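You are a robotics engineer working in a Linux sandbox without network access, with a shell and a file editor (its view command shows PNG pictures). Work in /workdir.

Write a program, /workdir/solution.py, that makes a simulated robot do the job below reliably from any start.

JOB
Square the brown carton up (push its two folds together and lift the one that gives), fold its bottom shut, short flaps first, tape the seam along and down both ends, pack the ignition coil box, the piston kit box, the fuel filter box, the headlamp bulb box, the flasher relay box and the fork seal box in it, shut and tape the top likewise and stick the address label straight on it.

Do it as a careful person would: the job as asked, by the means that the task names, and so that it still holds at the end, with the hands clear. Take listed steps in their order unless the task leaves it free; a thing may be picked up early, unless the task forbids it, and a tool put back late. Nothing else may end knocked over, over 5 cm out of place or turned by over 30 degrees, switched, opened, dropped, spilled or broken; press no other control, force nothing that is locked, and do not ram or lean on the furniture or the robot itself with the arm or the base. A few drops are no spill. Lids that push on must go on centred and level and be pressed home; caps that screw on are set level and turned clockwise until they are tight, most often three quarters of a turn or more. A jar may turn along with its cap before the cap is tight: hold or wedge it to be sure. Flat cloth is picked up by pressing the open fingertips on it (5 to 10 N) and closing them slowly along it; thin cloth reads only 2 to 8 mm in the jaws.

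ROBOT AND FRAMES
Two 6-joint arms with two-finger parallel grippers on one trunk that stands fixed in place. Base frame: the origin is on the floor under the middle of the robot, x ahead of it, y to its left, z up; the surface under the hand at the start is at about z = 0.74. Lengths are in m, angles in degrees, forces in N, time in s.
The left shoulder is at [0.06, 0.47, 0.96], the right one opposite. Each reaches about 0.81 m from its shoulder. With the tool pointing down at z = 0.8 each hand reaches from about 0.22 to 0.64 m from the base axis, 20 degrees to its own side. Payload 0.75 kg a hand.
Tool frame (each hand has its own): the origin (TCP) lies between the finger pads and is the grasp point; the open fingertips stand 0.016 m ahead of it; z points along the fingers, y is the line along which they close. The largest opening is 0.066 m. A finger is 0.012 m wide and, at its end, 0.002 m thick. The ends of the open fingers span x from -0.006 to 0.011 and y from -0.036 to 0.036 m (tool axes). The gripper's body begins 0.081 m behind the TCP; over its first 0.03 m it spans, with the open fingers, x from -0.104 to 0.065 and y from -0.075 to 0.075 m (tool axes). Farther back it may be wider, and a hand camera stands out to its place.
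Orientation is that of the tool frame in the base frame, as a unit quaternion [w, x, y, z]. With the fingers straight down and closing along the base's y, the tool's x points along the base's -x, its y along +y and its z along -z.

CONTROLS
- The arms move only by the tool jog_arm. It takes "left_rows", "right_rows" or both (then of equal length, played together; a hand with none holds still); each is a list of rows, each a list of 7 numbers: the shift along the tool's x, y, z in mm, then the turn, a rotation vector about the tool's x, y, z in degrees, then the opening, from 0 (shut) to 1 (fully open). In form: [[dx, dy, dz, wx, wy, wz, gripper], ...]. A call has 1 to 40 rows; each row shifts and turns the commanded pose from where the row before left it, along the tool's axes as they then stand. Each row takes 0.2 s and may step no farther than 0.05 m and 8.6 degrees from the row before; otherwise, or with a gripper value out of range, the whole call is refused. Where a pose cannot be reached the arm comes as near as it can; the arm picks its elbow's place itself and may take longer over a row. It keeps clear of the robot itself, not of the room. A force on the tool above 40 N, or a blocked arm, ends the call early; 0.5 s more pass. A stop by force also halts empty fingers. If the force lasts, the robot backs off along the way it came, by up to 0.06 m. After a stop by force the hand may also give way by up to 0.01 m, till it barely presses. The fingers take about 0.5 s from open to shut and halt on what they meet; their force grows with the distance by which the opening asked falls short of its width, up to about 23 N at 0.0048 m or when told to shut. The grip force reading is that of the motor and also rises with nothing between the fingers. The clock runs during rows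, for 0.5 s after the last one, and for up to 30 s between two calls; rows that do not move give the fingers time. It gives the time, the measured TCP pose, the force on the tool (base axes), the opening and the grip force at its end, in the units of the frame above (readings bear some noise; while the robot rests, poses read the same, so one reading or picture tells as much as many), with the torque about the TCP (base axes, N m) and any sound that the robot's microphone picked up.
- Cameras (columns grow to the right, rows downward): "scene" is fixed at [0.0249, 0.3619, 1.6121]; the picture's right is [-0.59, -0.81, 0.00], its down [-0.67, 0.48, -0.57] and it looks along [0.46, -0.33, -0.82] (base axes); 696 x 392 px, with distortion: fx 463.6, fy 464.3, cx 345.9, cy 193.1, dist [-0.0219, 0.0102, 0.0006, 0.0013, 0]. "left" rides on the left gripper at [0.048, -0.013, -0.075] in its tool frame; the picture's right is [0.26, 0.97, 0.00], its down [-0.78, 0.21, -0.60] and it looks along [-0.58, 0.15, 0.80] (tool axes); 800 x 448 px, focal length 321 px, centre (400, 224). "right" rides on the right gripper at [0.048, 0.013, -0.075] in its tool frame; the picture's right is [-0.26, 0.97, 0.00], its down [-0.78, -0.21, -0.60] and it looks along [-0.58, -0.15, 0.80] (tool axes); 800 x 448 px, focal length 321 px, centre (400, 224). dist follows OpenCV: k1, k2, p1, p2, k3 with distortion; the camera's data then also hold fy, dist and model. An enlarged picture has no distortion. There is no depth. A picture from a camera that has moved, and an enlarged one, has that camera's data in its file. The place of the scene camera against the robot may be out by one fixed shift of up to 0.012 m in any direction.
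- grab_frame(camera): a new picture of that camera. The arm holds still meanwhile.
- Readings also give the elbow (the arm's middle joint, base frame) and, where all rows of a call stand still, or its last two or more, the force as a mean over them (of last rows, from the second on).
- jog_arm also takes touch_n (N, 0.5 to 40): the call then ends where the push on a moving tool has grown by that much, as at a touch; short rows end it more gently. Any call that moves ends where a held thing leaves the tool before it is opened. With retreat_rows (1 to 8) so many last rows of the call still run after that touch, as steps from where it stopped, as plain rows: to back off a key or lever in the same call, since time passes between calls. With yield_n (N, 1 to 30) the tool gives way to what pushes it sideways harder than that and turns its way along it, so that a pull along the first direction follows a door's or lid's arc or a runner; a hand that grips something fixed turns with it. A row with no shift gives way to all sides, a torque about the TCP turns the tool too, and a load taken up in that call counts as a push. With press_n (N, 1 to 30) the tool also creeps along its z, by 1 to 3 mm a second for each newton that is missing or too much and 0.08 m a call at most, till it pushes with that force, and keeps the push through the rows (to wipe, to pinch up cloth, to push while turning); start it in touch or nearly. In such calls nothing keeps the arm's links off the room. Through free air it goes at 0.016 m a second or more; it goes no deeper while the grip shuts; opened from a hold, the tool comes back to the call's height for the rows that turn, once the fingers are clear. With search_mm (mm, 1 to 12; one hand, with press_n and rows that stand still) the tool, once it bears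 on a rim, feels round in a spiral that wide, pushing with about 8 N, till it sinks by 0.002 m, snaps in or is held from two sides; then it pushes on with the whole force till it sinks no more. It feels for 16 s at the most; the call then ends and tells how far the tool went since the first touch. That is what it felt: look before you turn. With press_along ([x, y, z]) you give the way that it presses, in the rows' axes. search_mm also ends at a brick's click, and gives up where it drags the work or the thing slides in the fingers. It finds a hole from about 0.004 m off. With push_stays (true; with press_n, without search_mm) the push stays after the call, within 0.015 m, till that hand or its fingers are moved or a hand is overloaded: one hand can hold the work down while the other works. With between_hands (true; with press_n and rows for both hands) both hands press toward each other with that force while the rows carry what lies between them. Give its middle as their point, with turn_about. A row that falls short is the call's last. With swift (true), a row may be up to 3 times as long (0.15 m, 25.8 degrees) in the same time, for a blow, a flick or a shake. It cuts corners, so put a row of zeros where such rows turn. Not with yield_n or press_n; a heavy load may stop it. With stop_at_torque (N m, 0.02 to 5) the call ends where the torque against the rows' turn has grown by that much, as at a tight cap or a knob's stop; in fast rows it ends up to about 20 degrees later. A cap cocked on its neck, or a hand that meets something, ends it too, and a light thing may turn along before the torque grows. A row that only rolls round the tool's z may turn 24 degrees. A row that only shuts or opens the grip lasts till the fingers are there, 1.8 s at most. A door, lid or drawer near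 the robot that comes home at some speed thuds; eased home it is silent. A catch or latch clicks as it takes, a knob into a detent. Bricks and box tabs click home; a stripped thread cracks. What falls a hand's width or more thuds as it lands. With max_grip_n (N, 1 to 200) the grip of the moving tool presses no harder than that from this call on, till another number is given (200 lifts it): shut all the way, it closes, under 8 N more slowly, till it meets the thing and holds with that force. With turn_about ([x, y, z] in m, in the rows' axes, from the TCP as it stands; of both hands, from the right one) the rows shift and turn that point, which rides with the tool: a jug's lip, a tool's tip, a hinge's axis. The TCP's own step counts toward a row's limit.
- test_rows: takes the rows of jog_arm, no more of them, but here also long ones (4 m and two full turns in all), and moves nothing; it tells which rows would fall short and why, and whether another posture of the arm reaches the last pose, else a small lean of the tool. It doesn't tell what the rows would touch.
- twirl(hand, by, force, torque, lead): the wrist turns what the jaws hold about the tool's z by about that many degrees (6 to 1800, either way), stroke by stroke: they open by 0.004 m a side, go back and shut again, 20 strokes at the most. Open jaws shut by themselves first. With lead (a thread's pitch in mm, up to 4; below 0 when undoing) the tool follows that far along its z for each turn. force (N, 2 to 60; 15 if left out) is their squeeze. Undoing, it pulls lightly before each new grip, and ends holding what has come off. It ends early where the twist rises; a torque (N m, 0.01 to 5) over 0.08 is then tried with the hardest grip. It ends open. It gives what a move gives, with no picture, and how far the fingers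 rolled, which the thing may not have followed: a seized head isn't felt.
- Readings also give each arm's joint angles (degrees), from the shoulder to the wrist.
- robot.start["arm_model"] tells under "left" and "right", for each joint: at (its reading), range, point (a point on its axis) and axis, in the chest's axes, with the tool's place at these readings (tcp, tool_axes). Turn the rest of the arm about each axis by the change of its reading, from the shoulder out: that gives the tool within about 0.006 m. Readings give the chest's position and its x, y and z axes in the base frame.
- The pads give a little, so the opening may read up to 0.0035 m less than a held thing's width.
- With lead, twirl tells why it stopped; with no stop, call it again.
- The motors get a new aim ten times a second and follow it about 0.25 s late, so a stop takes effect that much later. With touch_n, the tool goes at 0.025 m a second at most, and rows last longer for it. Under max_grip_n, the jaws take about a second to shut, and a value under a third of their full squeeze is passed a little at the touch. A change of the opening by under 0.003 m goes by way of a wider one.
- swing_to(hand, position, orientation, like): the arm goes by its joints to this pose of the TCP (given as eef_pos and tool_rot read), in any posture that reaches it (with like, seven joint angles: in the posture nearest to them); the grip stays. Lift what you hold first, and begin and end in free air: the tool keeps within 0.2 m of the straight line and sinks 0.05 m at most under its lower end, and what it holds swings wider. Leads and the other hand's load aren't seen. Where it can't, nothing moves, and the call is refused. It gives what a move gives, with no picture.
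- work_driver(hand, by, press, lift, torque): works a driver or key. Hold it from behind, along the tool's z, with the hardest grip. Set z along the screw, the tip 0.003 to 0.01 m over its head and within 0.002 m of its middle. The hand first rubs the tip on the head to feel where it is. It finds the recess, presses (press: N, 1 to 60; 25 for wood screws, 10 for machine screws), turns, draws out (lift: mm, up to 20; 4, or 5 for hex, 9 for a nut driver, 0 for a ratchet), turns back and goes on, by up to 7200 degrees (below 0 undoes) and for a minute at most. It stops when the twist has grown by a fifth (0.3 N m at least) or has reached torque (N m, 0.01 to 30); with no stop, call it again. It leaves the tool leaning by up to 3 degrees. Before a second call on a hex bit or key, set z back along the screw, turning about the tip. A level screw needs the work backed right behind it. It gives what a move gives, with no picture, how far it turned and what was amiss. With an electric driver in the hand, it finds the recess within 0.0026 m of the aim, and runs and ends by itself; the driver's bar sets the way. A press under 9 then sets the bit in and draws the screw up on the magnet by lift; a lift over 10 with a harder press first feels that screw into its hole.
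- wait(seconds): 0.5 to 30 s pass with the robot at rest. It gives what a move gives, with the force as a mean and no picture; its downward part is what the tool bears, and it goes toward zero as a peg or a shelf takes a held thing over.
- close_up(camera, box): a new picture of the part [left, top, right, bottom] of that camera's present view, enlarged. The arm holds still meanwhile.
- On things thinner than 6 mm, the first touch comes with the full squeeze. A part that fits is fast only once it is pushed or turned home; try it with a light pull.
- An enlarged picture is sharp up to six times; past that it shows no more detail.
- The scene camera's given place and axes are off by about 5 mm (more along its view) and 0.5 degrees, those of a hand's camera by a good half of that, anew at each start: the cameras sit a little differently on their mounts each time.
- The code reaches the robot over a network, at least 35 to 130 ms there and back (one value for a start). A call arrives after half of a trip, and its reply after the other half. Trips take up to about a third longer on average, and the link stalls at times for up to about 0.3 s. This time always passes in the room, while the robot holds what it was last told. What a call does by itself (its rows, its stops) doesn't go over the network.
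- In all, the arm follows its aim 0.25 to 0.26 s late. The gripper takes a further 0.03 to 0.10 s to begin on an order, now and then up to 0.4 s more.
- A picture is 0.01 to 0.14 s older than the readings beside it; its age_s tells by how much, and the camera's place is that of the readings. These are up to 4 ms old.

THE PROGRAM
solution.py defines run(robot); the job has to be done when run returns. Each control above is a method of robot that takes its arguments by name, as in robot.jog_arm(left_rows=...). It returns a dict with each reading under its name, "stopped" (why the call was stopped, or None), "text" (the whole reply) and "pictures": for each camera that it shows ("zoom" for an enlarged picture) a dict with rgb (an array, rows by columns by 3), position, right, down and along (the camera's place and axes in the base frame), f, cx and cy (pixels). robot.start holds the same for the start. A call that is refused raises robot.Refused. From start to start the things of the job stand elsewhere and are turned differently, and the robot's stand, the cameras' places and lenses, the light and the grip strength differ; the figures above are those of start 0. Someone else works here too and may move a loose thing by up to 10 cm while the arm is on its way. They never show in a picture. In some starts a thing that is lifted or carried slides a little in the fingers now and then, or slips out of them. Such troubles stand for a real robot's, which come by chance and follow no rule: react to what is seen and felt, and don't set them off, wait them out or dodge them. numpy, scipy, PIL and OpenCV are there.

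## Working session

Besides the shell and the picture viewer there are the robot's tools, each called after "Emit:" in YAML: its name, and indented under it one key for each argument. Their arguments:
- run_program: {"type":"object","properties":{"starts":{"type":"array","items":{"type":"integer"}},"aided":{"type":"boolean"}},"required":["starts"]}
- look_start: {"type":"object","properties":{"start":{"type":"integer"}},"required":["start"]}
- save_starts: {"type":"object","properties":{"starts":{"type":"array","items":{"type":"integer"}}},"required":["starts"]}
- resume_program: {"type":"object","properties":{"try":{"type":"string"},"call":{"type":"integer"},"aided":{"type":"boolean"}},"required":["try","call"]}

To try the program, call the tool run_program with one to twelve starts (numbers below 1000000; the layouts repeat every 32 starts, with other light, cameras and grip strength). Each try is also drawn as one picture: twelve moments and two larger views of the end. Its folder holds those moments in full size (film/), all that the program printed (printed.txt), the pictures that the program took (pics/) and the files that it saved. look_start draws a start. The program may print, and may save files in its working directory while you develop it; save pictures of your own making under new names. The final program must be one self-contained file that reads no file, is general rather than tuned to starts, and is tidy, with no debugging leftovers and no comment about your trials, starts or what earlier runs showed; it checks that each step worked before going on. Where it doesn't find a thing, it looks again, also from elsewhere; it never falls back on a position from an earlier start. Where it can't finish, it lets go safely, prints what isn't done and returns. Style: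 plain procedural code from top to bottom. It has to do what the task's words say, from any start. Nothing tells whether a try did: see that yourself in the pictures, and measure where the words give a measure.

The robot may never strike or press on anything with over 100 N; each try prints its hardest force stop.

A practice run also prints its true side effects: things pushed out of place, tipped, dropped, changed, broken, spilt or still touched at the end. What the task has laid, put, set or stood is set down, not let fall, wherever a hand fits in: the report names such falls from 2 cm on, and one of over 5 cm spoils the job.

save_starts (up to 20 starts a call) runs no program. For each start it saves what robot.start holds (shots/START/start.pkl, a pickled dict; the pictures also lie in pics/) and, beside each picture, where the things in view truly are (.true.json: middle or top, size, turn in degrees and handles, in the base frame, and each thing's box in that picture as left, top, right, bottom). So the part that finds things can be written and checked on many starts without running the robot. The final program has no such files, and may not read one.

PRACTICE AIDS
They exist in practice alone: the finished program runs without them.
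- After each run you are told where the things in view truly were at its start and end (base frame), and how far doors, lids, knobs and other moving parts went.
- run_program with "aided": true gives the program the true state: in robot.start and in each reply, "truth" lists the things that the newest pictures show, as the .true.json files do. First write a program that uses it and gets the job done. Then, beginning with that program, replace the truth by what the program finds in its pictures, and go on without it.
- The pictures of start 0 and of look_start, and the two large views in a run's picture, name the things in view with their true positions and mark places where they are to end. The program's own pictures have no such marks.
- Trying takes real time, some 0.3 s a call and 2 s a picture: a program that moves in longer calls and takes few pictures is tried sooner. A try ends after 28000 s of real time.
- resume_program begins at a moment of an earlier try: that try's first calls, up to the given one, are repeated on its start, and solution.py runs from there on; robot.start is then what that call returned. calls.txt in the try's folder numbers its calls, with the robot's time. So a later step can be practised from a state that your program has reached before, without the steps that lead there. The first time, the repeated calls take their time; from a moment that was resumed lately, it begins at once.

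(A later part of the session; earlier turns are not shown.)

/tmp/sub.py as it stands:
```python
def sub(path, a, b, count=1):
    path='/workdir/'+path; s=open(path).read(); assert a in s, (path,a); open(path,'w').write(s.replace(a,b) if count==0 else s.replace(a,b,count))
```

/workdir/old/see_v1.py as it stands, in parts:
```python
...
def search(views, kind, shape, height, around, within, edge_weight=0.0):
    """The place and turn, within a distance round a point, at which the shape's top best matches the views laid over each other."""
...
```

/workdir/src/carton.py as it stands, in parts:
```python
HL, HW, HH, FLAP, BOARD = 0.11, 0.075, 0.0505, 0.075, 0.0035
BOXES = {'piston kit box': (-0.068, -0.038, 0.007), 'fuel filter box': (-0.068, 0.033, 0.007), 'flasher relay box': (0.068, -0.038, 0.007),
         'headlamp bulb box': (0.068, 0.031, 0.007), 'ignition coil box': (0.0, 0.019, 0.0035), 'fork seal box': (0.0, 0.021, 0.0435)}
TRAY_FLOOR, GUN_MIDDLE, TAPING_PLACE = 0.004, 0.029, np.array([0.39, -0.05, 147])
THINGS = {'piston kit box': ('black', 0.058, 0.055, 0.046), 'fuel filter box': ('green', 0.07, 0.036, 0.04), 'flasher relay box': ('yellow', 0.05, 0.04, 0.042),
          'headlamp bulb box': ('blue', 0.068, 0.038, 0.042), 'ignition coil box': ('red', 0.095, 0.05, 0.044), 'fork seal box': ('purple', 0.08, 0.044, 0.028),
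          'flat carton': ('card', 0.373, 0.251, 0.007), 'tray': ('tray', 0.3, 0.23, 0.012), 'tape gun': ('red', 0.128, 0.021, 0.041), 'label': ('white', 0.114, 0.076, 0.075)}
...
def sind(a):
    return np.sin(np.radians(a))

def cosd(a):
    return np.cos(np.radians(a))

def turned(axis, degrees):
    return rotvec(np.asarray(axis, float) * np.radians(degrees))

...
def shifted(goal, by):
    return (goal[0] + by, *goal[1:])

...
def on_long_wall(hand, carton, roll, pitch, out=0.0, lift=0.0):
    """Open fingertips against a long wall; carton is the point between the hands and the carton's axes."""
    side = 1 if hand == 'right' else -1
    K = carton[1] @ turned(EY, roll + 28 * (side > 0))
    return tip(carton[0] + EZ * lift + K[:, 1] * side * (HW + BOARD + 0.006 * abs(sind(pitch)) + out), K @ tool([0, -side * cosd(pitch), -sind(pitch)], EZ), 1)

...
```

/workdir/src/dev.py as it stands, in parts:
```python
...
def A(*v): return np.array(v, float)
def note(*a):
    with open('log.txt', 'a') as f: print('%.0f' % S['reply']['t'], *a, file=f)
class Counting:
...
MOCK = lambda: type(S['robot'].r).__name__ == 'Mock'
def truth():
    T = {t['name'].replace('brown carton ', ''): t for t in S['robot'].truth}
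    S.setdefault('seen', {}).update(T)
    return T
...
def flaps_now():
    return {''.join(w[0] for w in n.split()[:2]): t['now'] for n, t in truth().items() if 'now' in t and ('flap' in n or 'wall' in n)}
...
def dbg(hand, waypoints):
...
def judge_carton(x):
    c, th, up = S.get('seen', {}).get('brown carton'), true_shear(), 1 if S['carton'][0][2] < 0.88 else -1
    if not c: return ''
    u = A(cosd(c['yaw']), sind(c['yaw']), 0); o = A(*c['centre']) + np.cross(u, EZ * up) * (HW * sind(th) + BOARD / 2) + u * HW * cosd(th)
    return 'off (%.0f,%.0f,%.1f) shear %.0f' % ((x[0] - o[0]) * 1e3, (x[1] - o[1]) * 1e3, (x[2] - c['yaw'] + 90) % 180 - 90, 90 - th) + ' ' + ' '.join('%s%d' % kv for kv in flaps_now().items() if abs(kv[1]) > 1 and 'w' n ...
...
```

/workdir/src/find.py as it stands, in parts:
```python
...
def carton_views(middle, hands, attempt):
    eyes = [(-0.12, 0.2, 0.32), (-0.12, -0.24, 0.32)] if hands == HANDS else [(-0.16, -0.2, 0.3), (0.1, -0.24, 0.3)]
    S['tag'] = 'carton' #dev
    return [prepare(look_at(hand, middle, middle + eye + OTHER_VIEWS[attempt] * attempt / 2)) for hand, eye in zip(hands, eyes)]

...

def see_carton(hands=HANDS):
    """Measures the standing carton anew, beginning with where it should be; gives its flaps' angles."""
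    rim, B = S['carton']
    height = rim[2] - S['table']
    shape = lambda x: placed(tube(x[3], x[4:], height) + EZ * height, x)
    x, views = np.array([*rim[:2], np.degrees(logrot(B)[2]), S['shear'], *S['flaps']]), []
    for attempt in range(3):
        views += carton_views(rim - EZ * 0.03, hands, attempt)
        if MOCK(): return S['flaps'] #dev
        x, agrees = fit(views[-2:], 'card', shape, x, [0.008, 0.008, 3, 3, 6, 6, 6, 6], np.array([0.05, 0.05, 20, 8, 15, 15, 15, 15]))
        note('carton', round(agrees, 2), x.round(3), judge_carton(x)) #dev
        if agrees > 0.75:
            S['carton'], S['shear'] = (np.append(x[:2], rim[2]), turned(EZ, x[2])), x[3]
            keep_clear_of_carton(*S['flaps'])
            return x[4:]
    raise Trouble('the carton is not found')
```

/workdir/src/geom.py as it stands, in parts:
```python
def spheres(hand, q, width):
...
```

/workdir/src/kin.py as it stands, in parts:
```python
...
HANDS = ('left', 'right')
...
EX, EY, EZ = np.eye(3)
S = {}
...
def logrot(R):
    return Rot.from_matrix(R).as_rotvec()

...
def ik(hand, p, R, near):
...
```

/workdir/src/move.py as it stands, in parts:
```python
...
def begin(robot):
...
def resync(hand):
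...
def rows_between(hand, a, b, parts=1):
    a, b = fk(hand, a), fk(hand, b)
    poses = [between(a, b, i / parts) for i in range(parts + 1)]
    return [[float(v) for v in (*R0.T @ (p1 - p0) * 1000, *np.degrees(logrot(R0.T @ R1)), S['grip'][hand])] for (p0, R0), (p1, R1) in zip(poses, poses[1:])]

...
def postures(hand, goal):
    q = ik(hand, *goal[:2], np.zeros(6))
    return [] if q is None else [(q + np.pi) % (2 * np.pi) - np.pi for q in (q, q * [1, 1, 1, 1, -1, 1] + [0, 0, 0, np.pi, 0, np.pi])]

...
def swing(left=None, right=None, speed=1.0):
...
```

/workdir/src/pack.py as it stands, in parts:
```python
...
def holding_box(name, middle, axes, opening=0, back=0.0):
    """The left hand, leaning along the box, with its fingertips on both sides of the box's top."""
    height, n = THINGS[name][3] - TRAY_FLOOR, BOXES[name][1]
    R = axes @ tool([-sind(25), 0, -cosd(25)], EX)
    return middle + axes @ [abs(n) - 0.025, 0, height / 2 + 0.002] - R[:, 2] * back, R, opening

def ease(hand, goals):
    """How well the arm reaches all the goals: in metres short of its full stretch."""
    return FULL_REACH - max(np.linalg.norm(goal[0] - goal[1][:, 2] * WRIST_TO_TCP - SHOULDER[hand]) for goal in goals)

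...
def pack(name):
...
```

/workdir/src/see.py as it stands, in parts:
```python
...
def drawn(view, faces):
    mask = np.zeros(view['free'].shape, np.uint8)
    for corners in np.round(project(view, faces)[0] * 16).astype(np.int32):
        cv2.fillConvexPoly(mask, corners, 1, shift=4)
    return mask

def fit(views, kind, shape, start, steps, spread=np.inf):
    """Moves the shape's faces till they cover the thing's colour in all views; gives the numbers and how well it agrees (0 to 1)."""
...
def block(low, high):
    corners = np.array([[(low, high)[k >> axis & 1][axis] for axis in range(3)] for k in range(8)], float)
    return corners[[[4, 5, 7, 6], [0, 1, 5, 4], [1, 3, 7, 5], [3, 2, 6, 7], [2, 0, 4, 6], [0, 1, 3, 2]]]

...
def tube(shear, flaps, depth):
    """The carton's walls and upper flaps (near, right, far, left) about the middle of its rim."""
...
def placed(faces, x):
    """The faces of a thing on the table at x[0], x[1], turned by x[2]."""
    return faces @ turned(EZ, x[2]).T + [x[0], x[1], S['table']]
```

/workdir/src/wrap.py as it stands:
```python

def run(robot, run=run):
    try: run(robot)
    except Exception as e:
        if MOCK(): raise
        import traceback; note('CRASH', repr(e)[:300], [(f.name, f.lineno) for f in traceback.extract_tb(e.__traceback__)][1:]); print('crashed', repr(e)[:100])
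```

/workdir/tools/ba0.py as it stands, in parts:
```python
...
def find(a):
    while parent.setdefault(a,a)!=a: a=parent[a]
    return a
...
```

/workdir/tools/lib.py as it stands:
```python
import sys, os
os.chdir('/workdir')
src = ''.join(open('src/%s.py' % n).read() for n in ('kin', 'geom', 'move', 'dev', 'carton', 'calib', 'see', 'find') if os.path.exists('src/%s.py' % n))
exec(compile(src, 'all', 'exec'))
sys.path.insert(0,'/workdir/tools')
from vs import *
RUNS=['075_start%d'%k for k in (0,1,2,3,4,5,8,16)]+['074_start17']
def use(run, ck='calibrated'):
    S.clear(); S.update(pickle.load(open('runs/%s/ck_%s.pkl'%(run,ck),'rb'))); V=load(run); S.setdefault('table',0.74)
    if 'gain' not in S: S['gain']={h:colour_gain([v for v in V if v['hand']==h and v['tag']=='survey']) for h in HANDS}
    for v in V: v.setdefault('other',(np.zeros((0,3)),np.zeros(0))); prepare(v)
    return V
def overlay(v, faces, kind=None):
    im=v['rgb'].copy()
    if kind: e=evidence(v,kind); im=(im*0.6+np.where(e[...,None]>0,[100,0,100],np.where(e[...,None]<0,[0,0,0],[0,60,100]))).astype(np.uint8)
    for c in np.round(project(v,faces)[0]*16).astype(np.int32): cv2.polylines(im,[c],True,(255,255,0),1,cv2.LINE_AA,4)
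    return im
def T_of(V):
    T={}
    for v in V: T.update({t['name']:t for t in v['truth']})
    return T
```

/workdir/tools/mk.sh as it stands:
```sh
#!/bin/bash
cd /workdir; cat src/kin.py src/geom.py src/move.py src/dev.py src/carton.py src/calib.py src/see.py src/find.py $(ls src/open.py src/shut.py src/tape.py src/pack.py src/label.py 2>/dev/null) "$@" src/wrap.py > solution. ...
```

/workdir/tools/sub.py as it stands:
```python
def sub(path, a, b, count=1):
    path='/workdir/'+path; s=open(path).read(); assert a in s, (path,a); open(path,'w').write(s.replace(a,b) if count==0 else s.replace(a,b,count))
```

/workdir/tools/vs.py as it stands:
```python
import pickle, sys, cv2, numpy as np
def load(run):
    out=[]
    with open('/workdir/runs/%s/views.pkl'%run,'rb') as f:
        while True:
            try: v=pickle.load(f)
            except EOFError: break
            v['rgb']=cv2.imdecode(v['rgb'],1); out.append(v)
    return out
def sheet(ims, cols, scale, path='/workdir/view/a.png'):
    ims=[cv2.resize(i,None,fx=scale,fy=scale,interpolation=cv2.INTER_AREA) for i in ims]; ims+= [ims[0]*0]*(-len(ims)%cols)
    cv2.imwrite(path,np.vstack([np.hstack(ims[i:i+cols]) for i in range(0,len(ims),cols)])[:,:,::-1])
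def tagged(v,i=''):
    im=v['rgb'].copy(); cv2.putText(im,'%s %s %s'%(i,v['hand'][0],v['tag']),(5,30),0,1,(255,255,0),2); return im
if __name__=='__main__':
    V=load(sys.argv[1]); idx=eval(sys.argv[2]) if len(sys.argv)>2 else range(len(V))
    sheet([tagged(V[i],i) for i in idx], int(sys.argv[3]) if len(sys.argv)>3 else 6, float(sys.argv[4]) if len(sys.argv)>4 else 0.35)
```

View /workdir/view/a.png

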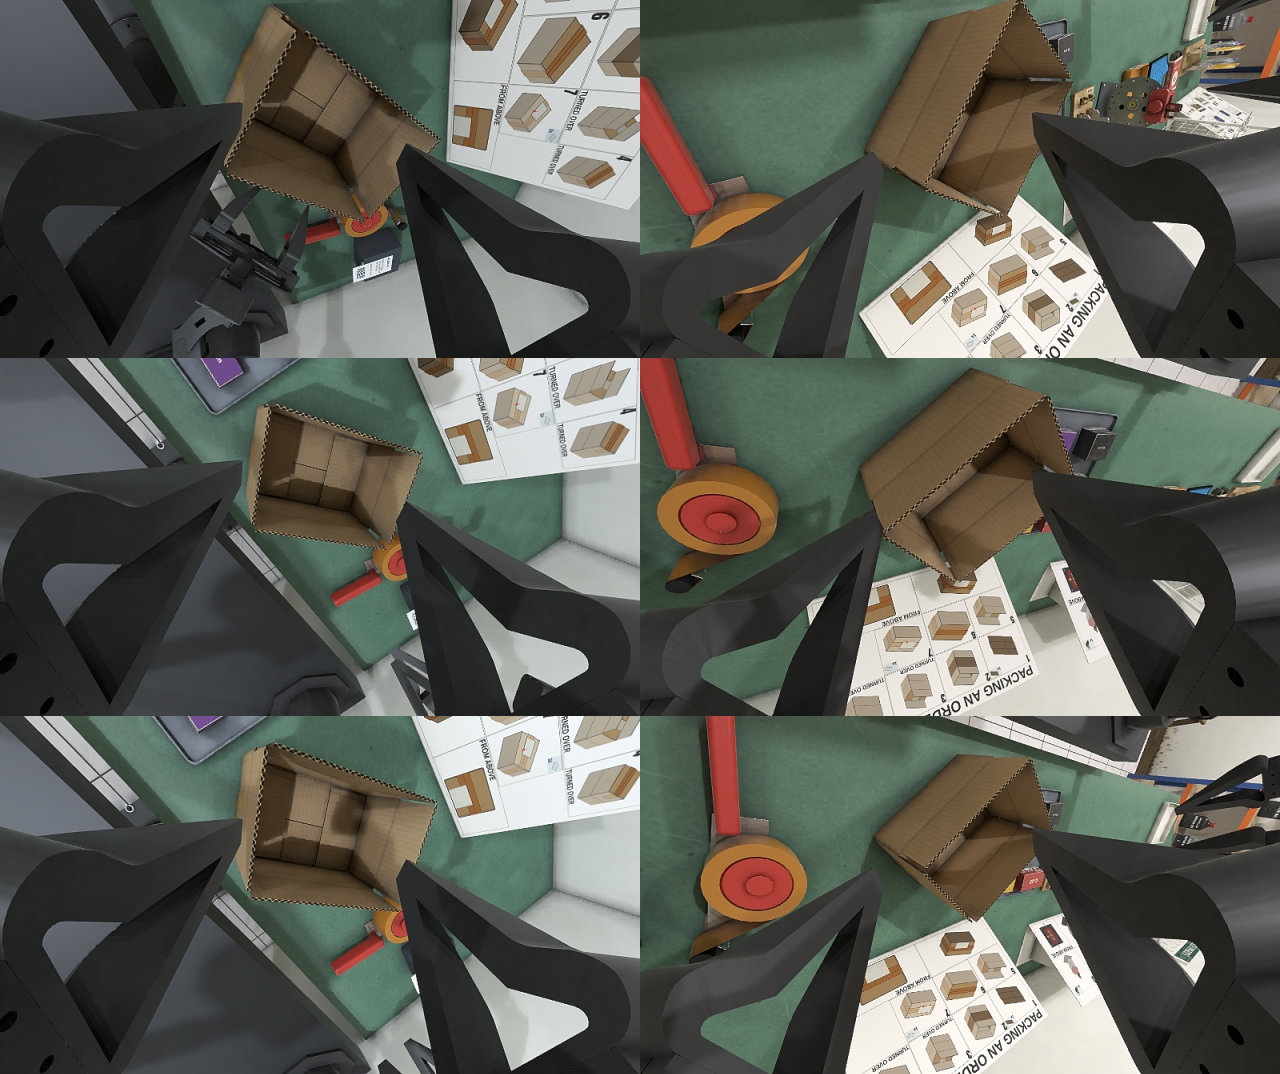

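```bash
cd /workdir && cat > /tmp/e.py <<'EOF'
exec(open('/workdir/tools/sub.py').read())
sub('src/find.py', """    shape = lambda x: placed(tube(x[3], x[4:], height) + EZ * height, x)
    x, views = np.array([*rim[:2], np.degrees(logrot(B)[2]), S['shear'], *S['flaps']]), []
    for attempt in range(3):
        views += carton_views(rim - EZ * 0.03, hands, attempt)
        if MOCK(): return S['flaps'] #dev
        x, agrees = fit(views[-2:], 'card', shape, x, [0.008, 0.008, 3, 3, 6, 6, 6, 6], np.array([0.05, 0.05, 20, 8, 15, 15, 15, 15]))
""", """    x = np.array([*rim[:2], np.degrees(logrot(B)[2]), S['shear'], *S['flaps']])
    for attempt in range(3):
        views = carton_views(rim - EZ * 0.03, hands, attempt)
        if MOCK(): return S['flaps'] #dev
        x, agrees = fit_carton(views, x, height)
""")
sub('src/find.py', """def see_carton(hands=HANDS):""", """def fit_carton(views, x, height):
    \"\"\"Only the outline counts: what shows through the mouth is left out.\"\"\"
    def shape(x):
        faces = tube(x[3], x[4:], height)
        return placed(np.vstack([faces, [faces[::2, 0]]]) + EZ * height, x)

    mouth = placed(block([0.015 - HL, 0.015 - HW, 0], [HL - 0.015, HW - 0.015, height])[:1], x)
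    views = [dict(view, free=view['free'] & 1 - drawn(view, mouth)) for view in views]
    return fit(views, 'card', shape, x, [0.008, 0.008, 3, 3, 6, 6, 6, 6], np.array([0.05, 0.05, 20, 8, 15, 15, 15, 15]))

def see_carton(hands=HANDS):""")
EOF
python3 /tmp/e.py; cat > /tmp/a.py <<'EOF'
exec(open('/workdir/tools/lib.py').read())
import time
class R: pass
for run in ('078_start0','078_start1','078_start5','078_start12'):
    V=use(run,'taped0'); S['robot']=R()
    C=[v for v in V if v['tag']=='carton' and v['carton'] is not None]
    for i in range(0,len(C),2):
        a,b=C[i:i+2]; rim,B=a['carton']; S['carton']=a['carton']
        S['robot'].truth=a['truth']+b['truth']; S['seen']={}; truth()
        f=flaps_now(); top=rim[2]<0.88
        g=lambda n: f.get(n+('t' if top else 'b'),0)
        fl=[0,0,0,0] if top else ([0,0,0,0] if i==0 else [70,0,0,0] if i==2 else [70,0,70,0] if i==4 else [90]*4)
        t0=time.time()
        x,ag=fit_carton([a,b],np.array([*rim[:2],np.degrees(logrot(B)[2]),0,*fl]),rim[2]-S['table'])
        print(run,int(a['t']),round(ag,2),x[3:].round(),judge_carton(x),round(time.time()-t0,1))
EOF
python3 /tmp/a.py
```

```text
078_start0 273 0.96 [ 0. -0. -0.  3.  0.] off (3,1,-0.1) shear 2 rb1 0.1
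078_start0 309 0.96 [ 2. 70. -1.  4. -0.] off (4,1,-1.2) shear 3 bb-1 rb74 0.1
078_start0 343 0.96 [-1. 70. -0. 70.  1.] off (4,2,-0.8) shear 2 lb77 bb-1 rb74 0.1
078_start0 398 0.97 [ 1. 90. 88. 91. 92.] off (1,5,-0.7) shear 2 rb90 fb90 bb90 lb90 ft1 0.1
078_start0 523 0.96 [ 1. 91. 87. 91. 91.] off (4,2,-0.7) shear 2 bb90 lb90 rb90 fb90 0.1
078_start0 572 0.95 [-2. -0. -0.  5.  6.] off (6,1,0.4) shear 2 bb89 0.2
078_start0 588 0.92 [ 0. -2.  0.  5.  3.] off (8,-1,0.6) shear 2 bb89 0.1
078_start0 594 0.95 [-4. -1.  2.  3.  0.] off (4,-1,0.6) shear 2 lb89 0.2
078_start1 300 0.97 [ 0.  0.  0.  2. -1.] off (1,-2,-0.4) shear 1 rb1 0.1
078_start1 333 0.96 [ 2. 70.  1.  1. -0.] off (1,-3,-1.0) shear 2 rb74 lt1 0.1
078_start1 366 0.96 [-0. 70.  0. 70.  1.] off (2,-2,-0.8) shear 1 lb77 rb73 lt1 0.1
078_start1 423 0.96 [ 0. 90. 90. 90. 92.] off (1,-0,-0.1) shear 2 rb90 bb90 fb90 lb90 0.1
078_start1 576 0.96 [ 1. 88. 87. 90. 91.] off (2,-2,-1.0) shear 2 lb90 bb90 rb90 fb90 0.1
078_start1 621 0.95 [-3.  0. -1.  2.  3.] off (2,-3,-0.6) shear 2 lt1 bb89 ft1 lb89 0.1
078_start1 630 0.95 [-2.  2. -2.  2.  4.] off (3,-1,-0.2) shear 2 lt1 ft1 bb89 rb89 0.1
078_start1 636 0.95 [-3.  3.  2.  1.  0.] off (-1,-4,-0.4) shear 2 lt1 ft1 bb89 lb89 fb90 0.1
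078_start5 294 0.96 [-2. -0. -1.  2. -2.] off (-0,-2,-1.1) shear 1 rb1 lb1 0.1
078_start5 326 0.96 [ 2. 70.  1.  3.  0.] off (1,-3,-1.6) shear 2 lb1 rb74 0.1
078_start5 358 0.95 [ 2. 70.  1. 70.  1.] off (2,-2,-0.8) shear 2 lb75 rb74 0.1
078_start5 415 0.97 [ 0. 90. 89. 90. 90.] off (-1,2,-0.7) shear 2 rb90 fb90 bb90 lb90 0.1
078_start5 549 0.94 [ 1. 90. 88. 90. 92.] off (1,-3,-0.7) shear 2 bb90 rb90 fb90 lb90 0.1
078_start5 593 0.93 [-2.  2.  0.  1.  3.] off (-1,-1,-0.4) shear 2 bt-1 bb89 ft1 0.1
078_start5 603 0.93 [-4.  0. -2.  2.  4.] off (1,-0,-0.4) shear 2 bt-1 ft1 bb89 0.1
078_start5 608 0.95 [-5.  0.  2.  2.  0.] off (-1,-4,-0.2) shear 2 bt-1 ft1 lb89 0.1
078_start12 295 0.91 [ 0. -1. -2.  3. -2.] off (4,-6,-1.3) shear 2 rb1 0.1
078_start12 341 0.9 [-1. 70. -2. -1. -2.] off (3,-4,-1.5) shear 2 rb72 lt1 0.1
078_start12 374 0.94 [ 1. 70. -0. 70.  1.] off (5,-4,-1.4) shear 2 lb75 rb71 lt1 0.1
078_start12 431 0.97 [-1. 91. 88. 90. 91.] off (2,-2,-1.7) shear 2 rb90 fb90 bb90 lb90 0.1
078_start12 568 0.94 [ 0. 89. 91. 81. 92.] off (2,-5,-2.2) shear 2 rb90 fb90 bb90 lb90 0.1
078_start12 615 0.93 [-2. -1. -1.  4.  3.] off (7,-6,-0.4) shear 2 bb89 ft1 0.1
078_start12 624 0.94 [-5.  2.  2.  1.  0.] off (1,-6,-0.9) shear 2 ft1 lb89 0.2
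078_start12 630 0.94 [-3.  2. -1.  2.  3.] off (5,-3,-0.6) shear 2 ft1 lb89 0.1
```

```bash
cd /workdir && cat src/kin.py src/geom.py && cat > /tmp/a.py <<'EOF'
exec(open('/workdir/tools/lib.py').read())
exec(open('/workdir/src/pack.py').read())
S['table']=0.74
def ways(name, place):
    (_, length, width, top), (u, n, floor) = THINGS[name], BOXES[name]
    height, side, tilt = top - TRAY_FLOOR, np.sign(n), 20 * np.sign(u)
    rim=A(place[0],place[1],0.845); B=turned(EZ,place[2])
    def inside(u, n, z, tilt):
        return holding_box(name, np.append(rim[:2], S['table'] + z) + B @ [u, n, 0], B @ turned(EY, -tilt) @ turned(EZ, -side * 90))
    low = floor + height / 2 * cosd(tilt) + width / 2 * abs(sind(tilt))
    u -= np.sign(u) * (height / 2 * abs(sind(tilt)) + width / 2 * (1 - cosd(tilt)))
    return [inside(0.04, 0, 0.225, -20), inside(0.02, n * 0.5, 0.165, -10), inside(u * 0.55 + 0.01, n, 0.12, tilt * 0.5), inside(u, n, max(low + 0.015, 0.075), tilt), inside(u, n, low + 0.002, tilt)]
for place in ((0.38,0.003,134),(0.39,0.003,138),(0.39,0.015,138),(0.385,0.003,138),(0.38,0.003,140),(0.375,0.003,144),(0.37,0.003,148),(0.36,0.003,155),(0.39,0.025,138)):
    c=(A(place[0],place[1],0.74+BOARD+0.069),turned(EZ,place[2])); out=[]
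    for away in ((0,0),(0.008,0.005),(0.02,0.06)):
        g=on_long_wall('right',c,180,-32,*away); q=postures('right',g)[0]; ce,r=spheres('right',q,0.066); i=np.argmin(np.maximum(ce[:,0]-r-0.21,ce[:,2]-r-0.83)); out.append((round(ce[i,0]-r[i],3),round(ce[i,2]-r[i],3)))
    print(place,[tuple(map(float,o)) for o in out],[min(round(ease('left',[w])*1e3) for w in ways(n,place)) for n in BOXES])
EOF
python3 /tmp/a.py; grep -h "stopped" runs/078_start*/log.txt | cut -c1-200
```

```text
import time, pickle, re
import numpy as np
import cv2
from scipy.sparse import coo_matrix
from scipy.sparse.csgraph import connected_components
from scipy.spatial.transform import Rotation as Rot

HANDS = ('left', 'right')
SHOULDER = {'left': np.array([0.06, 0.47, 0.96]), 'right': np.array([0.06, -0.47, 0.96])}
JOINT_SIGN = {'left': np.array([-1, 1, 1, -1, 1, -1]), 'right': np.ones(6)}
JOINT_LOW = np.radians([-175, -104, -88, -175, -105, -175])
JOINT_HIGH = np.radians([175, 70, 88, 175, 126, 175])
UPPER_ARM = np.array([0.05955, 0.0, 0.3])
FOREARM, WRIST_TO_TCP = 0.3, 0.1998
TOOL_AT_ZERO = np.array([[0.0, 0, 1], [0, 1, 0], [-1, 0, 0]])
EX, EY, EZ = np.eye(3)
S = {}

def unit(v):
    v = np.asarray(v, float)
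    return v / np.linalg.norm(v)

def rx(a):
    c, s = np.cos(a), np.sin(a)
    return np.array([[1, 0, 0], [0, c, -s], [0, s, c]])

def ry(a):
    c, s = np.cos(a), np.sin(a)
    return np.array([[c, 0, s], [0, 1, 0], [-s, 0, c]])

def rz(a):
    c, s = np.cos(a), np.sin(a)
    return np.array([[c, -s, 0], [s, c, 0], [0, 0, 1]])

def rotvec(v):
    return cv2.Rodrigues(np.asarray(v, float))[0]

def logrot(R):
    return Rot.from_matrix(R).as_rotvec()

def tool(z, x):
    z = unit(z)
    x = unit(np.asarray(x, float) - z * (np.asarray(x, float) @ z))
    return np.column_stack([x, np.cross(z, x), z])

def chain(hand, q):
    R1 = rz(q[0]); R2 = R1 @ ry(q[1]); R3 = R2 @ ry(q[2]); R4 = R3 @ rx(q[3]); R5 = R4 @ ry(q[4]); R6 = R5 @ rx(q[5])
    shoulder = SHOULDER[hand]
    elbow = shoulder + R2 @ UPPER_ARM
    wrist = elbow + R3[:, 0] * FOREARM
    points = np.array([shoulder, shoulder, elbow, wrist, wrist, wrist])
    axes = np.array([EZ, R1[:, 1], R1[:, 1], R3[:, 0], R4[:, 1], R5[:, 0]])
    return wrist + R5[:, 0] * WRIST_TO_TCP, R6 @ TOOL_AT_ZERO, points, axes

def fk(hand, q):
    return chain(hand, q)[:2]

def jacobian(hand, q):
    p, R, points, axes = chain(hand, q)
    return np.vstack([np.cross(axes, p - points).T, axes.T])

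def ik(hand, p, R, near):
    w = p - R[:, 2] * WRIST_TO_TCP - SHOULDER[hand]
    upper = np.linalg.norm(UPPER_ARM)
    r, d = np.hypot(w[0], w[1]), np.linalg.norm(w)
    if d > upper + FOREARM - 0.002:
        return None
    q1 = np.arctan2(w[1], w[0])
    rise = np.arctan2(w[2], r) + np.arccos((upper ** 2 + d * d - FOREARM ** 2) / (2 * upper * d))
    q2 = np.arctan2(UPPER_ARM[2], UPPER_ARM[0]) - rise
    q3 = -np.arctan2(w[2] - upper * np.sin(rise), r - upper * np.cos(rise)) - q2
    M = (rz(q1) @ ry(q2 + q3)).T @ R @ TOOL_AT_ZERO.T
    options = []
    for s in (1, -1):
        q = np.array([q1, q2, q3, np.arctan2(s * M[1, 0], -s * M[2, 0]), s * np.arccos(np.clip(M[0, 0], -1, 1)), np.arctan2(s * M[0, 1], s * M[0, 2])])
        options.append(near + (q - near + np.pi) % (2 * np.pi) - np.pi)
    return min(options, key=lambda q: np.abs(q - near).sum())

def margin(q):
    return -9.0 if q is None else np.degrees(min((q - JOINT_LOW).min(), (JOINT_HIGH - q).min()))

def quat_mat(q):
    return Rot.from_quat([q[1], q[2], q[3], q[0]]).as_matrix()

def read_joints(hand, reply):
    a = np.array(reply[hand + '_joint angles'], float)[[0, 1, 3, 4, 5, 6]]
    return np.radians(a - [0, 0, 90, 0, 0, 0]) * JOINT_SIGN[hand]

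def spheres(hand, q, width):
    p, R, points, axes = chain(hand, q)
    balls = [(x, s * (width / 2 + y), z, r) for s in (-1, 1) for x, y, z, r in
             ((0.0025, 0.002, 0.012, 0.005), (0.002, 0.007, -0.003, 0.009), (0.001, 0.013, -0.026, 0.014), (0, 0.02, -0.056, 0.021))]
    balls += [(0, y, -0.098, 0.021) for y in (-0.052, -0.026, 0, 0.026, 0.052)]
    balls += [(-0.08, 0, -0.112, 0.029), (-0.045, 0, -0.115, 0.02), (0.052, -0.013 * np.sign(SHOULDER[hand][1]), -0.08, 0.016),
              (0, 0, -0.13, 0.033), (0, 0, -0.165, 0.033), (0, 0, -0.2, 0.036)]
    balls = np.vstack([balls, S['load'][hand]])
    arm = [points[3] + (points[2] - points[3]) * t for t in (0.2, 0.4, 0.6, 0.8, 1.0)]
    return np.vstack([p + balls[:, :3] @ R.T, arm]), np.append(balls[:, 3], [0.036] * 5)
512 stopped stopped in row 8 (right hand): the force on the tool changed by as much as was asked; the commanded pose now lies on the row's line, as far along as t
560 stopped right hand out of reach, approached as far as the arm can: row 3 (row 3: the arm would meet the robot's body; short by 0.005 m and 0.0 degrees)
575 stopped right hand out of reach, approached as far as the arm can: row 9 (row 9: the arm can't take that pose from this posture; short by 0.011 m and 4.0 degr
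566 stopped stopped in row 8 (right hand): the force on the tool changed by as much as was asked; the commanded pose now lies on the row's line, as far along as t
558 stopped stopped in row 8 (right hand): the force on the tool changed by as much as was asked; the commanded pose now lies on the row's line, as far along as t
488 stopped stopped in row 3 (right hand): the force on the tool passed its limit at 40 N (the readings are from after the stop); the commanded pose is now the me
608 stopped stopped in row 7 (right hand): the force on the tool changed by as much as was asked; the commanded pose now lies on the row's line, as far along as t
661 stopped right hand out of reach, approached as far as the arm can: row 8 (row 8: the arm would meet the robot's body; short by 0.015 m and 1.0 degrees)
674 stopped right hand out of reach, approached as far as the arm can: row 9 (row 9: the arm can't take that pose from this posture; short by 0.006 m and 2.0 degr
476 stopped stopped in row 4 (right hand): the arm was blocked; the commanded pose is now the measured one
552 stopped stopped in row 8 (right hand): the force on the tool changed by as much as was asked; the commanded pose now lies on the row's line, as far along as t
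601 stopped right hand out of reach, approached as far as the arm can: row 8 (row 8: the arm would meet the robot's body; short by 0.016 m and 1.0 degrees)
604 stopped right hand out of reach, approached as far as the arm can: row 6 (row 6: the arm would meet the robot's body; short by 0.005 m and 0.0 degrees)
538 stopped stopped in row 8 (right hand): the force on the tool changed by as much as was asked; the commanded pose now lies on the row's line, as far along as tTraceback (most recent call last):
  File "/tmp/a.py", line 16, in <module>
    g=on_long_wall('right',c,180,-32,*away); q=postures('right',g)[0]; ce,r=spheres('right',q,0.066); i=np.argmin(np.maximum(ce[:,0]-r-0.21,ce[:,2]-r-0.83)); out.append((round(ce[i,0]-r[i],3),round(ce[i,2]-r[i],3)))
                                                                            ~~~~~~~^^^^^^^^^^^^^^^^^
  File "all", line 96, in spheres
KeyError: 'load'
```

```bash
cd /workdir && sed -i "s/^S\['table'\]=0.74/S['table']=0.74; S['load']={h:np.zeros((0,4)) for h in HANDS}/" /tmp/a.py && python3 /tmp/a.py
```

```text
(0.38, 0.003, 134) [(0.179, 0.822), (0.206, 0.807), (0.232, 0.858)] [25, 43, 11, 30, 38, 38]
(0.39, 0.003, 138) [(0.195, 0.822), (0.189, 0.827), (0.222, 0.858)] [16, 41, 2, 28, 35, 36]
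(0.39, 0.015, 138) [(0.195, 0.822), (0.189, 0.827), (0.222, 0.858)] [26, 50, 12, 37, 44, 45]
(0.385, 0.003, 138) [(0.19, 0.822), (0.184, 0.827), (0.217, 0.858)] [18, 44, 5, 31, 39, 39]
(0.38, 0.003, 140) [(0.188, 0.822), (0.182, 0.827), (0.217, 0.858)] [18, 49, 5, 36, 44, 45]
(0.375, 0.003, 144) [(0.189, 0.822), (0.184, 0.827), (0.223, 0.858)] [17, 56, 4, 44, 51, 52]
(0.37, 0.003, 148) [(0.191, 0.822), (0.187, 0.827), (0.23, 0.858)] [15, 63, 3, 51, 58, 59]
(0.36, 0.003, 155) [(0.196, 0.822), (0.193, 0.827), (0.241, 0.858)] [13, 75, 2, 65, 71, 72]
(0.39, 0.025, 138) [(0.195, 0.822), (0.189, 0.827), (0.222, 0.858)] [34, 57, 21, 44, 52, 52]
```

```bash
cd /workdir && cat > exp/e53.py <<'EOF'
def run(robot):
    begin(Counting(robot))
    for h in HANDS: resync(h)
    def wall(c, extra, pitch, out=0, lift=0):
        return on_long_wall('right', c, 180 + extra - 28, pitch, out, lift)
    c0 = (A(0.39, 0.01, 0.74 + BOARD + 0.069), turned(EZ, 138))
    swing(right=[wall(c0, 28, -32, 0.0, 0.1), wall(c0, 28, -32)])
    for place in ((0.39, 0.01, 138), (0.38, 0.003, 134), (0.37, 0.003, 134)):
        c = (A(place[0], place[1], 0.74 + BOARD + 0.069), turned(EZ, place[2]))
        for extra, pitch in ((28, -32), (14, -32), (0, -32), (28, -38), (14, -38), (0, -38), (28, -44), (14, -44)):
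            res = []
            for out in (-0.01, 0, 0.01, 0.02, 0.03):
                g = wall(c, extra, pitch, out); q = ik('right', g[0], g[1], S['aim']['right'])
                rows = rows_between('right', S['cmd']['right'], q)
                t = S['robot'].test_rows(right_rows=rows)['text']
                m = re.search(r'short by ([0-9.]+)', t)
                res.append(('body' if 'body' in t else 'x') + m.group(1) if m else 'ok')
                if place[0] == 0.39 and extra == 28 and pitch == -32: note(t[:300])
            g = wall(c, extra, pitch); q = ik('right', g[0], g[1], S['aim']['right']); ce, r = spheres('right', q, 0.066)
            i = np.argsort(np.maximum(ce[:, 0] - r - 0.21, ce[:, 2] - r - 0.83))[:2]
            note(place, extra, pitch, res, np.degrees(q).round(), [(int(k), ce[k].round(3).tolist()) for k in i])
EOF
tools/mk.sh exp/e53.py
```

```text
(no output)
```

Emit:
run_program:
  starts: [0]
  aided: true

```text
start 0: the program ran to its end; ended at 20 s after 123 calls; force stops 0; side effects: none; picture: runs/079_start0/film.png
truly, at the start (base frame, m): brown carton middle [0.494, 0.052, 0.742], turned -93.0 degrees; ignition coil box middle [0.557, 0.345, 0.764], turned -90.0 degrees; brown carton inside top [0.45, 0.055, 0.818], turned -93.0 degrees; piston kit box middle [0.37, 0.365, 0.765], turned -88.0 degrees; fuel filter box middle [0.462, 0.358, 0.762], turned -95.0 degrees; headlamp bulb box middle [0.458, 0.248, 0.763], turned -89.0 degrees; flasher relay box middle [0.552, 0.235, 0.763], turned -96.0 degrees; fork seal box middle [0.366, 0.259, 0.756], turned -94.0 degrees; address label middle [0.454, -0.464, 0.815], turned -107.0 degrees; brown carton back bottom flap middle [0.396, -0.092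, 0.751], turned to 0.0 degrees (shut 90.0, open 0.0); order tray middle [0.46, 0.303, 0.746], turned -92.0 degrees; brown carton front bottom flap middle [0.405, 0.057, 0.742], turned to 0.0 degrees (shut 90.0, open 0.0); brown carton left bottom flap middle [0.411, 0.092, 0.748], turned to 0.0 degrees (shut 90.0, open 0.0); new pad pin middle [0.537, 0.508, 0.766], turned 35.0 degrees; brown carton back wall middle [0.485, -0.098, 0.751], turned to 178.0 degrees (shut 90.0, open 0.0); brown carton left wall middle [0.496, 0.087, 0.748], turned to 2.0 degrees (shut 90.0, open 0.0)
truly, at the end (base frame, m): brown carton middle [0.494, 0.052, 0.742], turned -93.0 degrees; ignition coil box middle [0.557, 0.345, 0.764], turned -90.0 degrees; brown carton inside top [0.45, 0.055, 0.818], turned -93.0 degrees; piston kit box middle [0.37, 0.365, 0.765], turned -88.0 degrees; fuel filter box middle [0.462, 0.358, 0.762], turned -95.0 degrees; headlamp bulb box middle [0.458, 0.248, 0.763], turned -89.0 degrees; flasher relay box middle [0.552, 0.235, 0.763], turned -96.0 degrees; fork seal box middle [0.366, 0.259, 0.756], turned -94.0 degrees; address label middle [0.454, -0.464, 0.815], turned -107.0 degrees; brown carton back bottom flap middle [0.396, -0.092, 0.751], turned to 0.0 degrees (shut 90.0, open 0.0); brown carton back wall middle [0.485, -0.098, 0.751], turned to 178.0 degrees (shut 90.0, open 0.0); brown carton front bottom flap middle [0.405, 0.057, 0.742], turned to 0.0 degrees (shut 90.0, open 0.0); brown carton left bottom flap middle [0.411, 0.092, 0.748], turned to 0.0 degrees (shut 90.0, open 0.0); order tray middle [0.46, 0.303, 0.746], turned -92.0 degrees; red tape gun middle [0.425, -0.278, 0.769], turned 3.0 degrees; new pad pin middle [0.537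, 0.508, 0.766], turned 35.0 degrees
truly, parts that move: brown carton back bottom flap turns from 90 (shut) to 0 (open) degrees: 0 at the start, 0 to 0 on the way, 0 at the end; brown carton front bottom flap turns from 90 (shut) to 0 (open) degrees: 0 at the start, 0 to 0 on the way, 0 at the end; brown carton left bottom flap turns from 90 (shut) to 0 (open) degrees: 0 at the start, 0 to 0 on the way, 0 at the end; brown carton back wall turns from 90 (shut) to 0 (open) degrees: 178 at the start, 178 to 178 on the way, 178 at the end; brown carton left wall turns from 90 (shut) to 0 (open) degrees: 2 at the start, 2 to 2 on the way, 2 at the end
```

```bash
cd /workdir && cut -c1-230 runs/079_start0/log.txt
```

```text
7 every row is in reach
7 every row is in reach
7 every row is in reach
7 every row is in reach
7 every row is in reach
7 (0.39, 0.01, 138) 28 -32 ['ok', 'ok', 'ok', 'ok', 'ok'] [  71.   32.   32. -126.   44.  124.] [(12, [0.216, -0.071, 0.843]), (11, [0.233, -0.087, 0.856])]
7 (0.39, 0.01, 138) 14 -32 ['ok', 'ok', 'ok', 'ok', 'ok'] [  66.   29.   35. -139.   37.  144.] [(12, [0.223, -0.078, 0.861]), (11, [0.242, -0.095, 0.867])]
7 (0.39, 0.01, 138) 0 -32 ['ok', 'ok', 'ok', 'ok', 'ok'] [  62.   28.   36. -159.   33.  169.] [(12, [0.233, -0.087, 0.875]), (11, [0.252, -0.104, 0.875])]
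7 (0.39, 0.01, 138) 28 -38 ['ok', 'ok', 'ok', 'ok', 'ok'] [  71.   30.   29. -113.   39.  112.] [(12, [0.217, -0.063, 0.852]), (11, [0.234, -0.079, 0.864])]
7 (0.39, 0.01, 138) 14 -38 ['ok', 'ok', 'ok', 'ok', 'ok'] [  66.   27.   32. -127.   29.  131.] [(12, [0.225, -0.071, 0.87]), (7, [0.252, -0.05, 0.845])]
7 (0.39, 0.01, 138) 0 -38 ['ok', 'ok', 'ok', 'ok', 'ok'] [  61.   25.   34. -153.   23.  163.] [(7, [0.259, -0.057, 0.859]), (15, [0.254, -0.121, 0.833])]
7 (0.39, 0.01, 138) 28 -44 ['ok', 'ok', 'ok', 'ok', 'ok'] [ 71.  29.  25. -98.  36.  97.] [(12, [0.219, -0.055, 0.86]), (7, [0.248, -0.041, 0.833])]
7 (0.39, 0.01, 138) 14 -44 ['ok', 'ok', 'ok', 'ok', 'ok'] [  66.   26.   28. -107.   24.  112.] [(7, [0.254, -0.046, 0.85]), (15, [0.251, -0.115, 0.84])]
7 (0.38, 0.003, 134) 28 -32 ['ok', 'ok', 'ok', 'body0.017', 'body0.022'] [  74.   32.   32. -117.   46.  121.] [(12, [0.2, -0.066, 0.843]), (7, [0.233, -0.048, 0.823])]
7 (0.38, 0.003, 134) 14 -32 ['ok', 'ok', 'ok', 'ok', 'ok'] [  70.   29.   35. -129.   39.  140.] [(7, [0.236, -0.051, 0.839]), (15, [0.234, -0.118, 0.818])]
7 (0.38, 0.003, 134) 0 -32 ['ok', 'ok', 'ok', 'ok', 'ok'] [  66.   27.   38. -147.   35.  164.] [(15, [0.235, -0.119, 0.821]), (7, [0.241, -0.057, 0.853])]
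7 (0.38, 0.003, 134) 28 -38 ['ok', 'ok', 'ok', 'body0.01', 'body0.014'] [  74.   30.   29. -105.   42.  110.] [(12, [0.202, -0.058, 0.852]), (7, [0.234, -0.043, 0.828])]
7 (0.38, 0.003, 134) 14 -38 ['ok', 'ok', 'ok', 'ok', 'ok'] [  70.   27.   32. -117.   33.  128.] [(15, [0.232, -0.115, 0.829]), (7, [0.238, -0.047, 0.845])]
7 (0.38, 0.003, 134) 0 -38 ['ok', 'ok', 'ok', 'ok', 'ok'] [  65.   25.   35. -140.   26.  156.] [(15, [0.236, -0.118, 0.833]), (7, [0.244, -0.054, 0.859])]
7 (0.38, 0.003, 134) 28 -44 ['ok', 'ok', 'ok', 'ok', 'body0.006'] [ 74.  30.  25. -91.  40.  96.] [(15, [0.228, -0.108, 0.834]), (7, [0.235, -0.038, 0.833])]
7 (0.38, 0.003, 134) 14 -44 ['ok', 'ok', 'ok', 'ok', 'ok'] [  70.   26.   29. -100.   28.  110.] [(15, [0.232, -0.112, 0.84]), (7, [0.24, -0.043, 0.85])]
7 (0.37, 0.003, 134) 28 -32 ['ok', 'body0.011', 'body0.018', 'body0.023', 'body0.026'] [  76.   31.   32. -116.   47.  121.] [(7, [0.223, -0.048, 0.823]), (12, [0.19, -0.066, 0.843])]
7 (0.37, 0.003, 134) 14 -32 ['ok', 'ok', 'ok', 'body0.004', 'body0.009'] [  72.   28.   36. -128.   40.  140.] [(7, [0.226, -0.051, 0.839]), (15, [0.224, -0.118, 0.818])]
7 (0.37, 0.003, 134) 0 -32 ['ok', 'ok', 'ok', 'ok', 'ok'] [  67.   27.   38. -145.   36.  164.] [(15, [0.225, -0.119, 0.821]), (7, [0.231, -0.057, 0.853])]
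7 (0.37, 0.003, 134) 28 -38 ['ok', 'body0.006', 'body0.011', 'body0.015', 'body0.019'] [  76.   30.   29. -104.   43.  110.] [(7, [0.224, -0.043, 0.828]), (15, [0.22, -0.113, 0.824])]
7 (0.37, 0.003, 134) 14 -38 ['ok', 'ok', 'ok', 'ok', 'ok'] [  72.   27.   33. -116.   33.  128.] [(15, [0.222, -0.115, 0.829]), (7, [0.228, -0.047, 0.845])]
7 (0.37, 0.003, 134) 0 -38 ['ok', 'ok', 'ok', 'ok', 'ok'] [  67.   24.   36. -138.   27.  155.] [(15, [0.226, -0.118, 0.833]), (7, [0.234, -0.054, 0.859])]
7 (0.37, 0.003, 134) 28 -44 ['ok', 'ok', 'ok', 'body0.009', 'body0.014'] [ 76.  29.  26. -91.  41.  97.] [(15, [0.218, -0.108, 0.834]), (7, [0.225, -0.038, 0.833])]
7 (0.37, 0.003, 134) 14 -44 ['ok', 'ok', 'ok', 'ok', 'ok'] [ 71.  25.  30. -99.  29. 111.] [(15, [0.222, -0.112, 0.84]), (7, [0.23, -0.043, 0.85])]
```

```bash
cd /workdir && cat > /tmp/a.py <<'EOF'
exec(open('/workdir/tools/lib.py').read())
S['table']=0.74; S['load']={h:np.zeros((0,4)) for h in HANDS}
for extra in (28,20,16,12):
    start=(A(0.39,-0.05,0.74+2*HH+FLAP-0.07),turned(EZ,147)); end=(A(0.38,0.01,0.74+BOARD+0.069),turned(EZ,134)); aloft=(A(0.385,-0.02,0.93),turned(EZ,160))
    st=[(start,0,32),(shifted(start,EZ*0.04),0,25),(aloft,0,0)]+[(aloft,r,0) for r in range(30,181,30)]+[(shifted(end,EZ*0.06),180,-25),(end,180,-32)]
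    W=[on_long_wall('right',c,r+extra-28,p) for c,r,p in st]
    print(extra); sys.stdout.flush(); dbg('right',W)
EOF
python3 /tmp/a.py 2>&1
```

```text
28
test line right [[58 19 49 23 -42 138] [56 14 52 15 -44 143] [38 24 45 -34 -73 163] [37 24 45 -34 -73 134] [37 24 45 -35 -72 104] [37 24 45 -35 -72 74] [37 24 45 -34 -72 44] [38 23 45 -34 -72 14] [38 23 45 -34 -72 -16] [74 24 35 58 -47 -59] [75 32 30 64 -46 -60]]
test line right [[58 19 49 -157 42 -42] [56 14 52 -165 44 -37] [38 24 45 -214 73 -17] [37 24 45 -214 73 -46] [37 24 45 -215 72 -76] [37 24 45 -215 72 -106] [37 24 45 -214 72 -136] [38 23 45 -214 72 -166] [38 23 45 -214 72 -196] [74 24 35 -122 47 -239] [75 32 30 -116 46 -240]]
20
test line right [[55 18 49 14 -38 150] [53 13 51 7 -41 155] [38 24 45 -34 -73 171] [37 24 45 -34 -73 142] [37 24 45 -35 -72 112] [37 24 45 -35 -72 82] [37 24 45 -34 -72 52] [38 23 45 -34 -72 22] [38 23 45 -34 -72 -8] [72 22 36 54 -44 -49] [72 30 32 58 -42 -50]]
test line right [[55 18 49 -166 38 -30] [53 13 51 -173 41 -25] [38 24 45 -214 73 -9] [37 24 45 -214 73 -38] [37 24 45 -215 72 -68] [37 24 45 -215 72 -98] [37 24 45 -214 72 -128] [38 23 45 -214 72 -158] [38 23 45 -214 72 -188] [72 22 36 -126 44 -229] [72 30 32 -122 42 -230]]
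16
test line right [[53 17 49 9 -36 157] [52 12 51 3 -40 161] [38 24 45 -34 -73 175] [37 24 45 -34 -73 146] [37 24 45 -35 -72 116] [37 24 45 -35 -72 86] [37 24 45 -34 -72 56] [38 23 45 -34 -72 26] [38 23 45 -34 -72 -4] [71 22 37 51 -42 -44] [71 30 33 54 -40 -44]]
test line right [[53 17 49 -171 36 -23] [52 12 51 -177 40 -19] [38 24 45 -214 73 -5] [37 24 45 -214 73 -34] [37 24 45 -215 72 -64] [37 24 45 -215 72 -94] [37 24 45 -214 72 -124] [38 23 45 -214 72 -154] [38 23 45 -214 72 -184] [71 22 37 -129 42 -224] [71 30 33 -126 40 -224]]
12
test line right [[52 17 49 3 -35 164] [50 12 51 -2 -39 168] [38 24 45 -34 -73 179] [37 24 45 -34 -73 150] [37 24 45 -35 -72 120] [37 24 45 -35 -72 90] [37 24 45 -34 -72 60] [38 23 45 -34 -72 30] [38 23 45 -34 -72 0] [70 21 37 48 -41 -39] [70 29 34 50 -38 -38]]
test line right [[52 17 49 -177 35 -16] [50 12 51 -182 39 -12] [38 24 45 -214 73 -1] [37 24 45 -214 73 -30] [37 24 45 -215 72 -60] [37 24 45 -215 72 -90] [37 24 45 -214 72 -120] [38 23 45 -214 72 -150] [38 23 45 -214 72 -180] [70 21 37 -132 41 -219] [70 29 34 -130 38 -218]]
```

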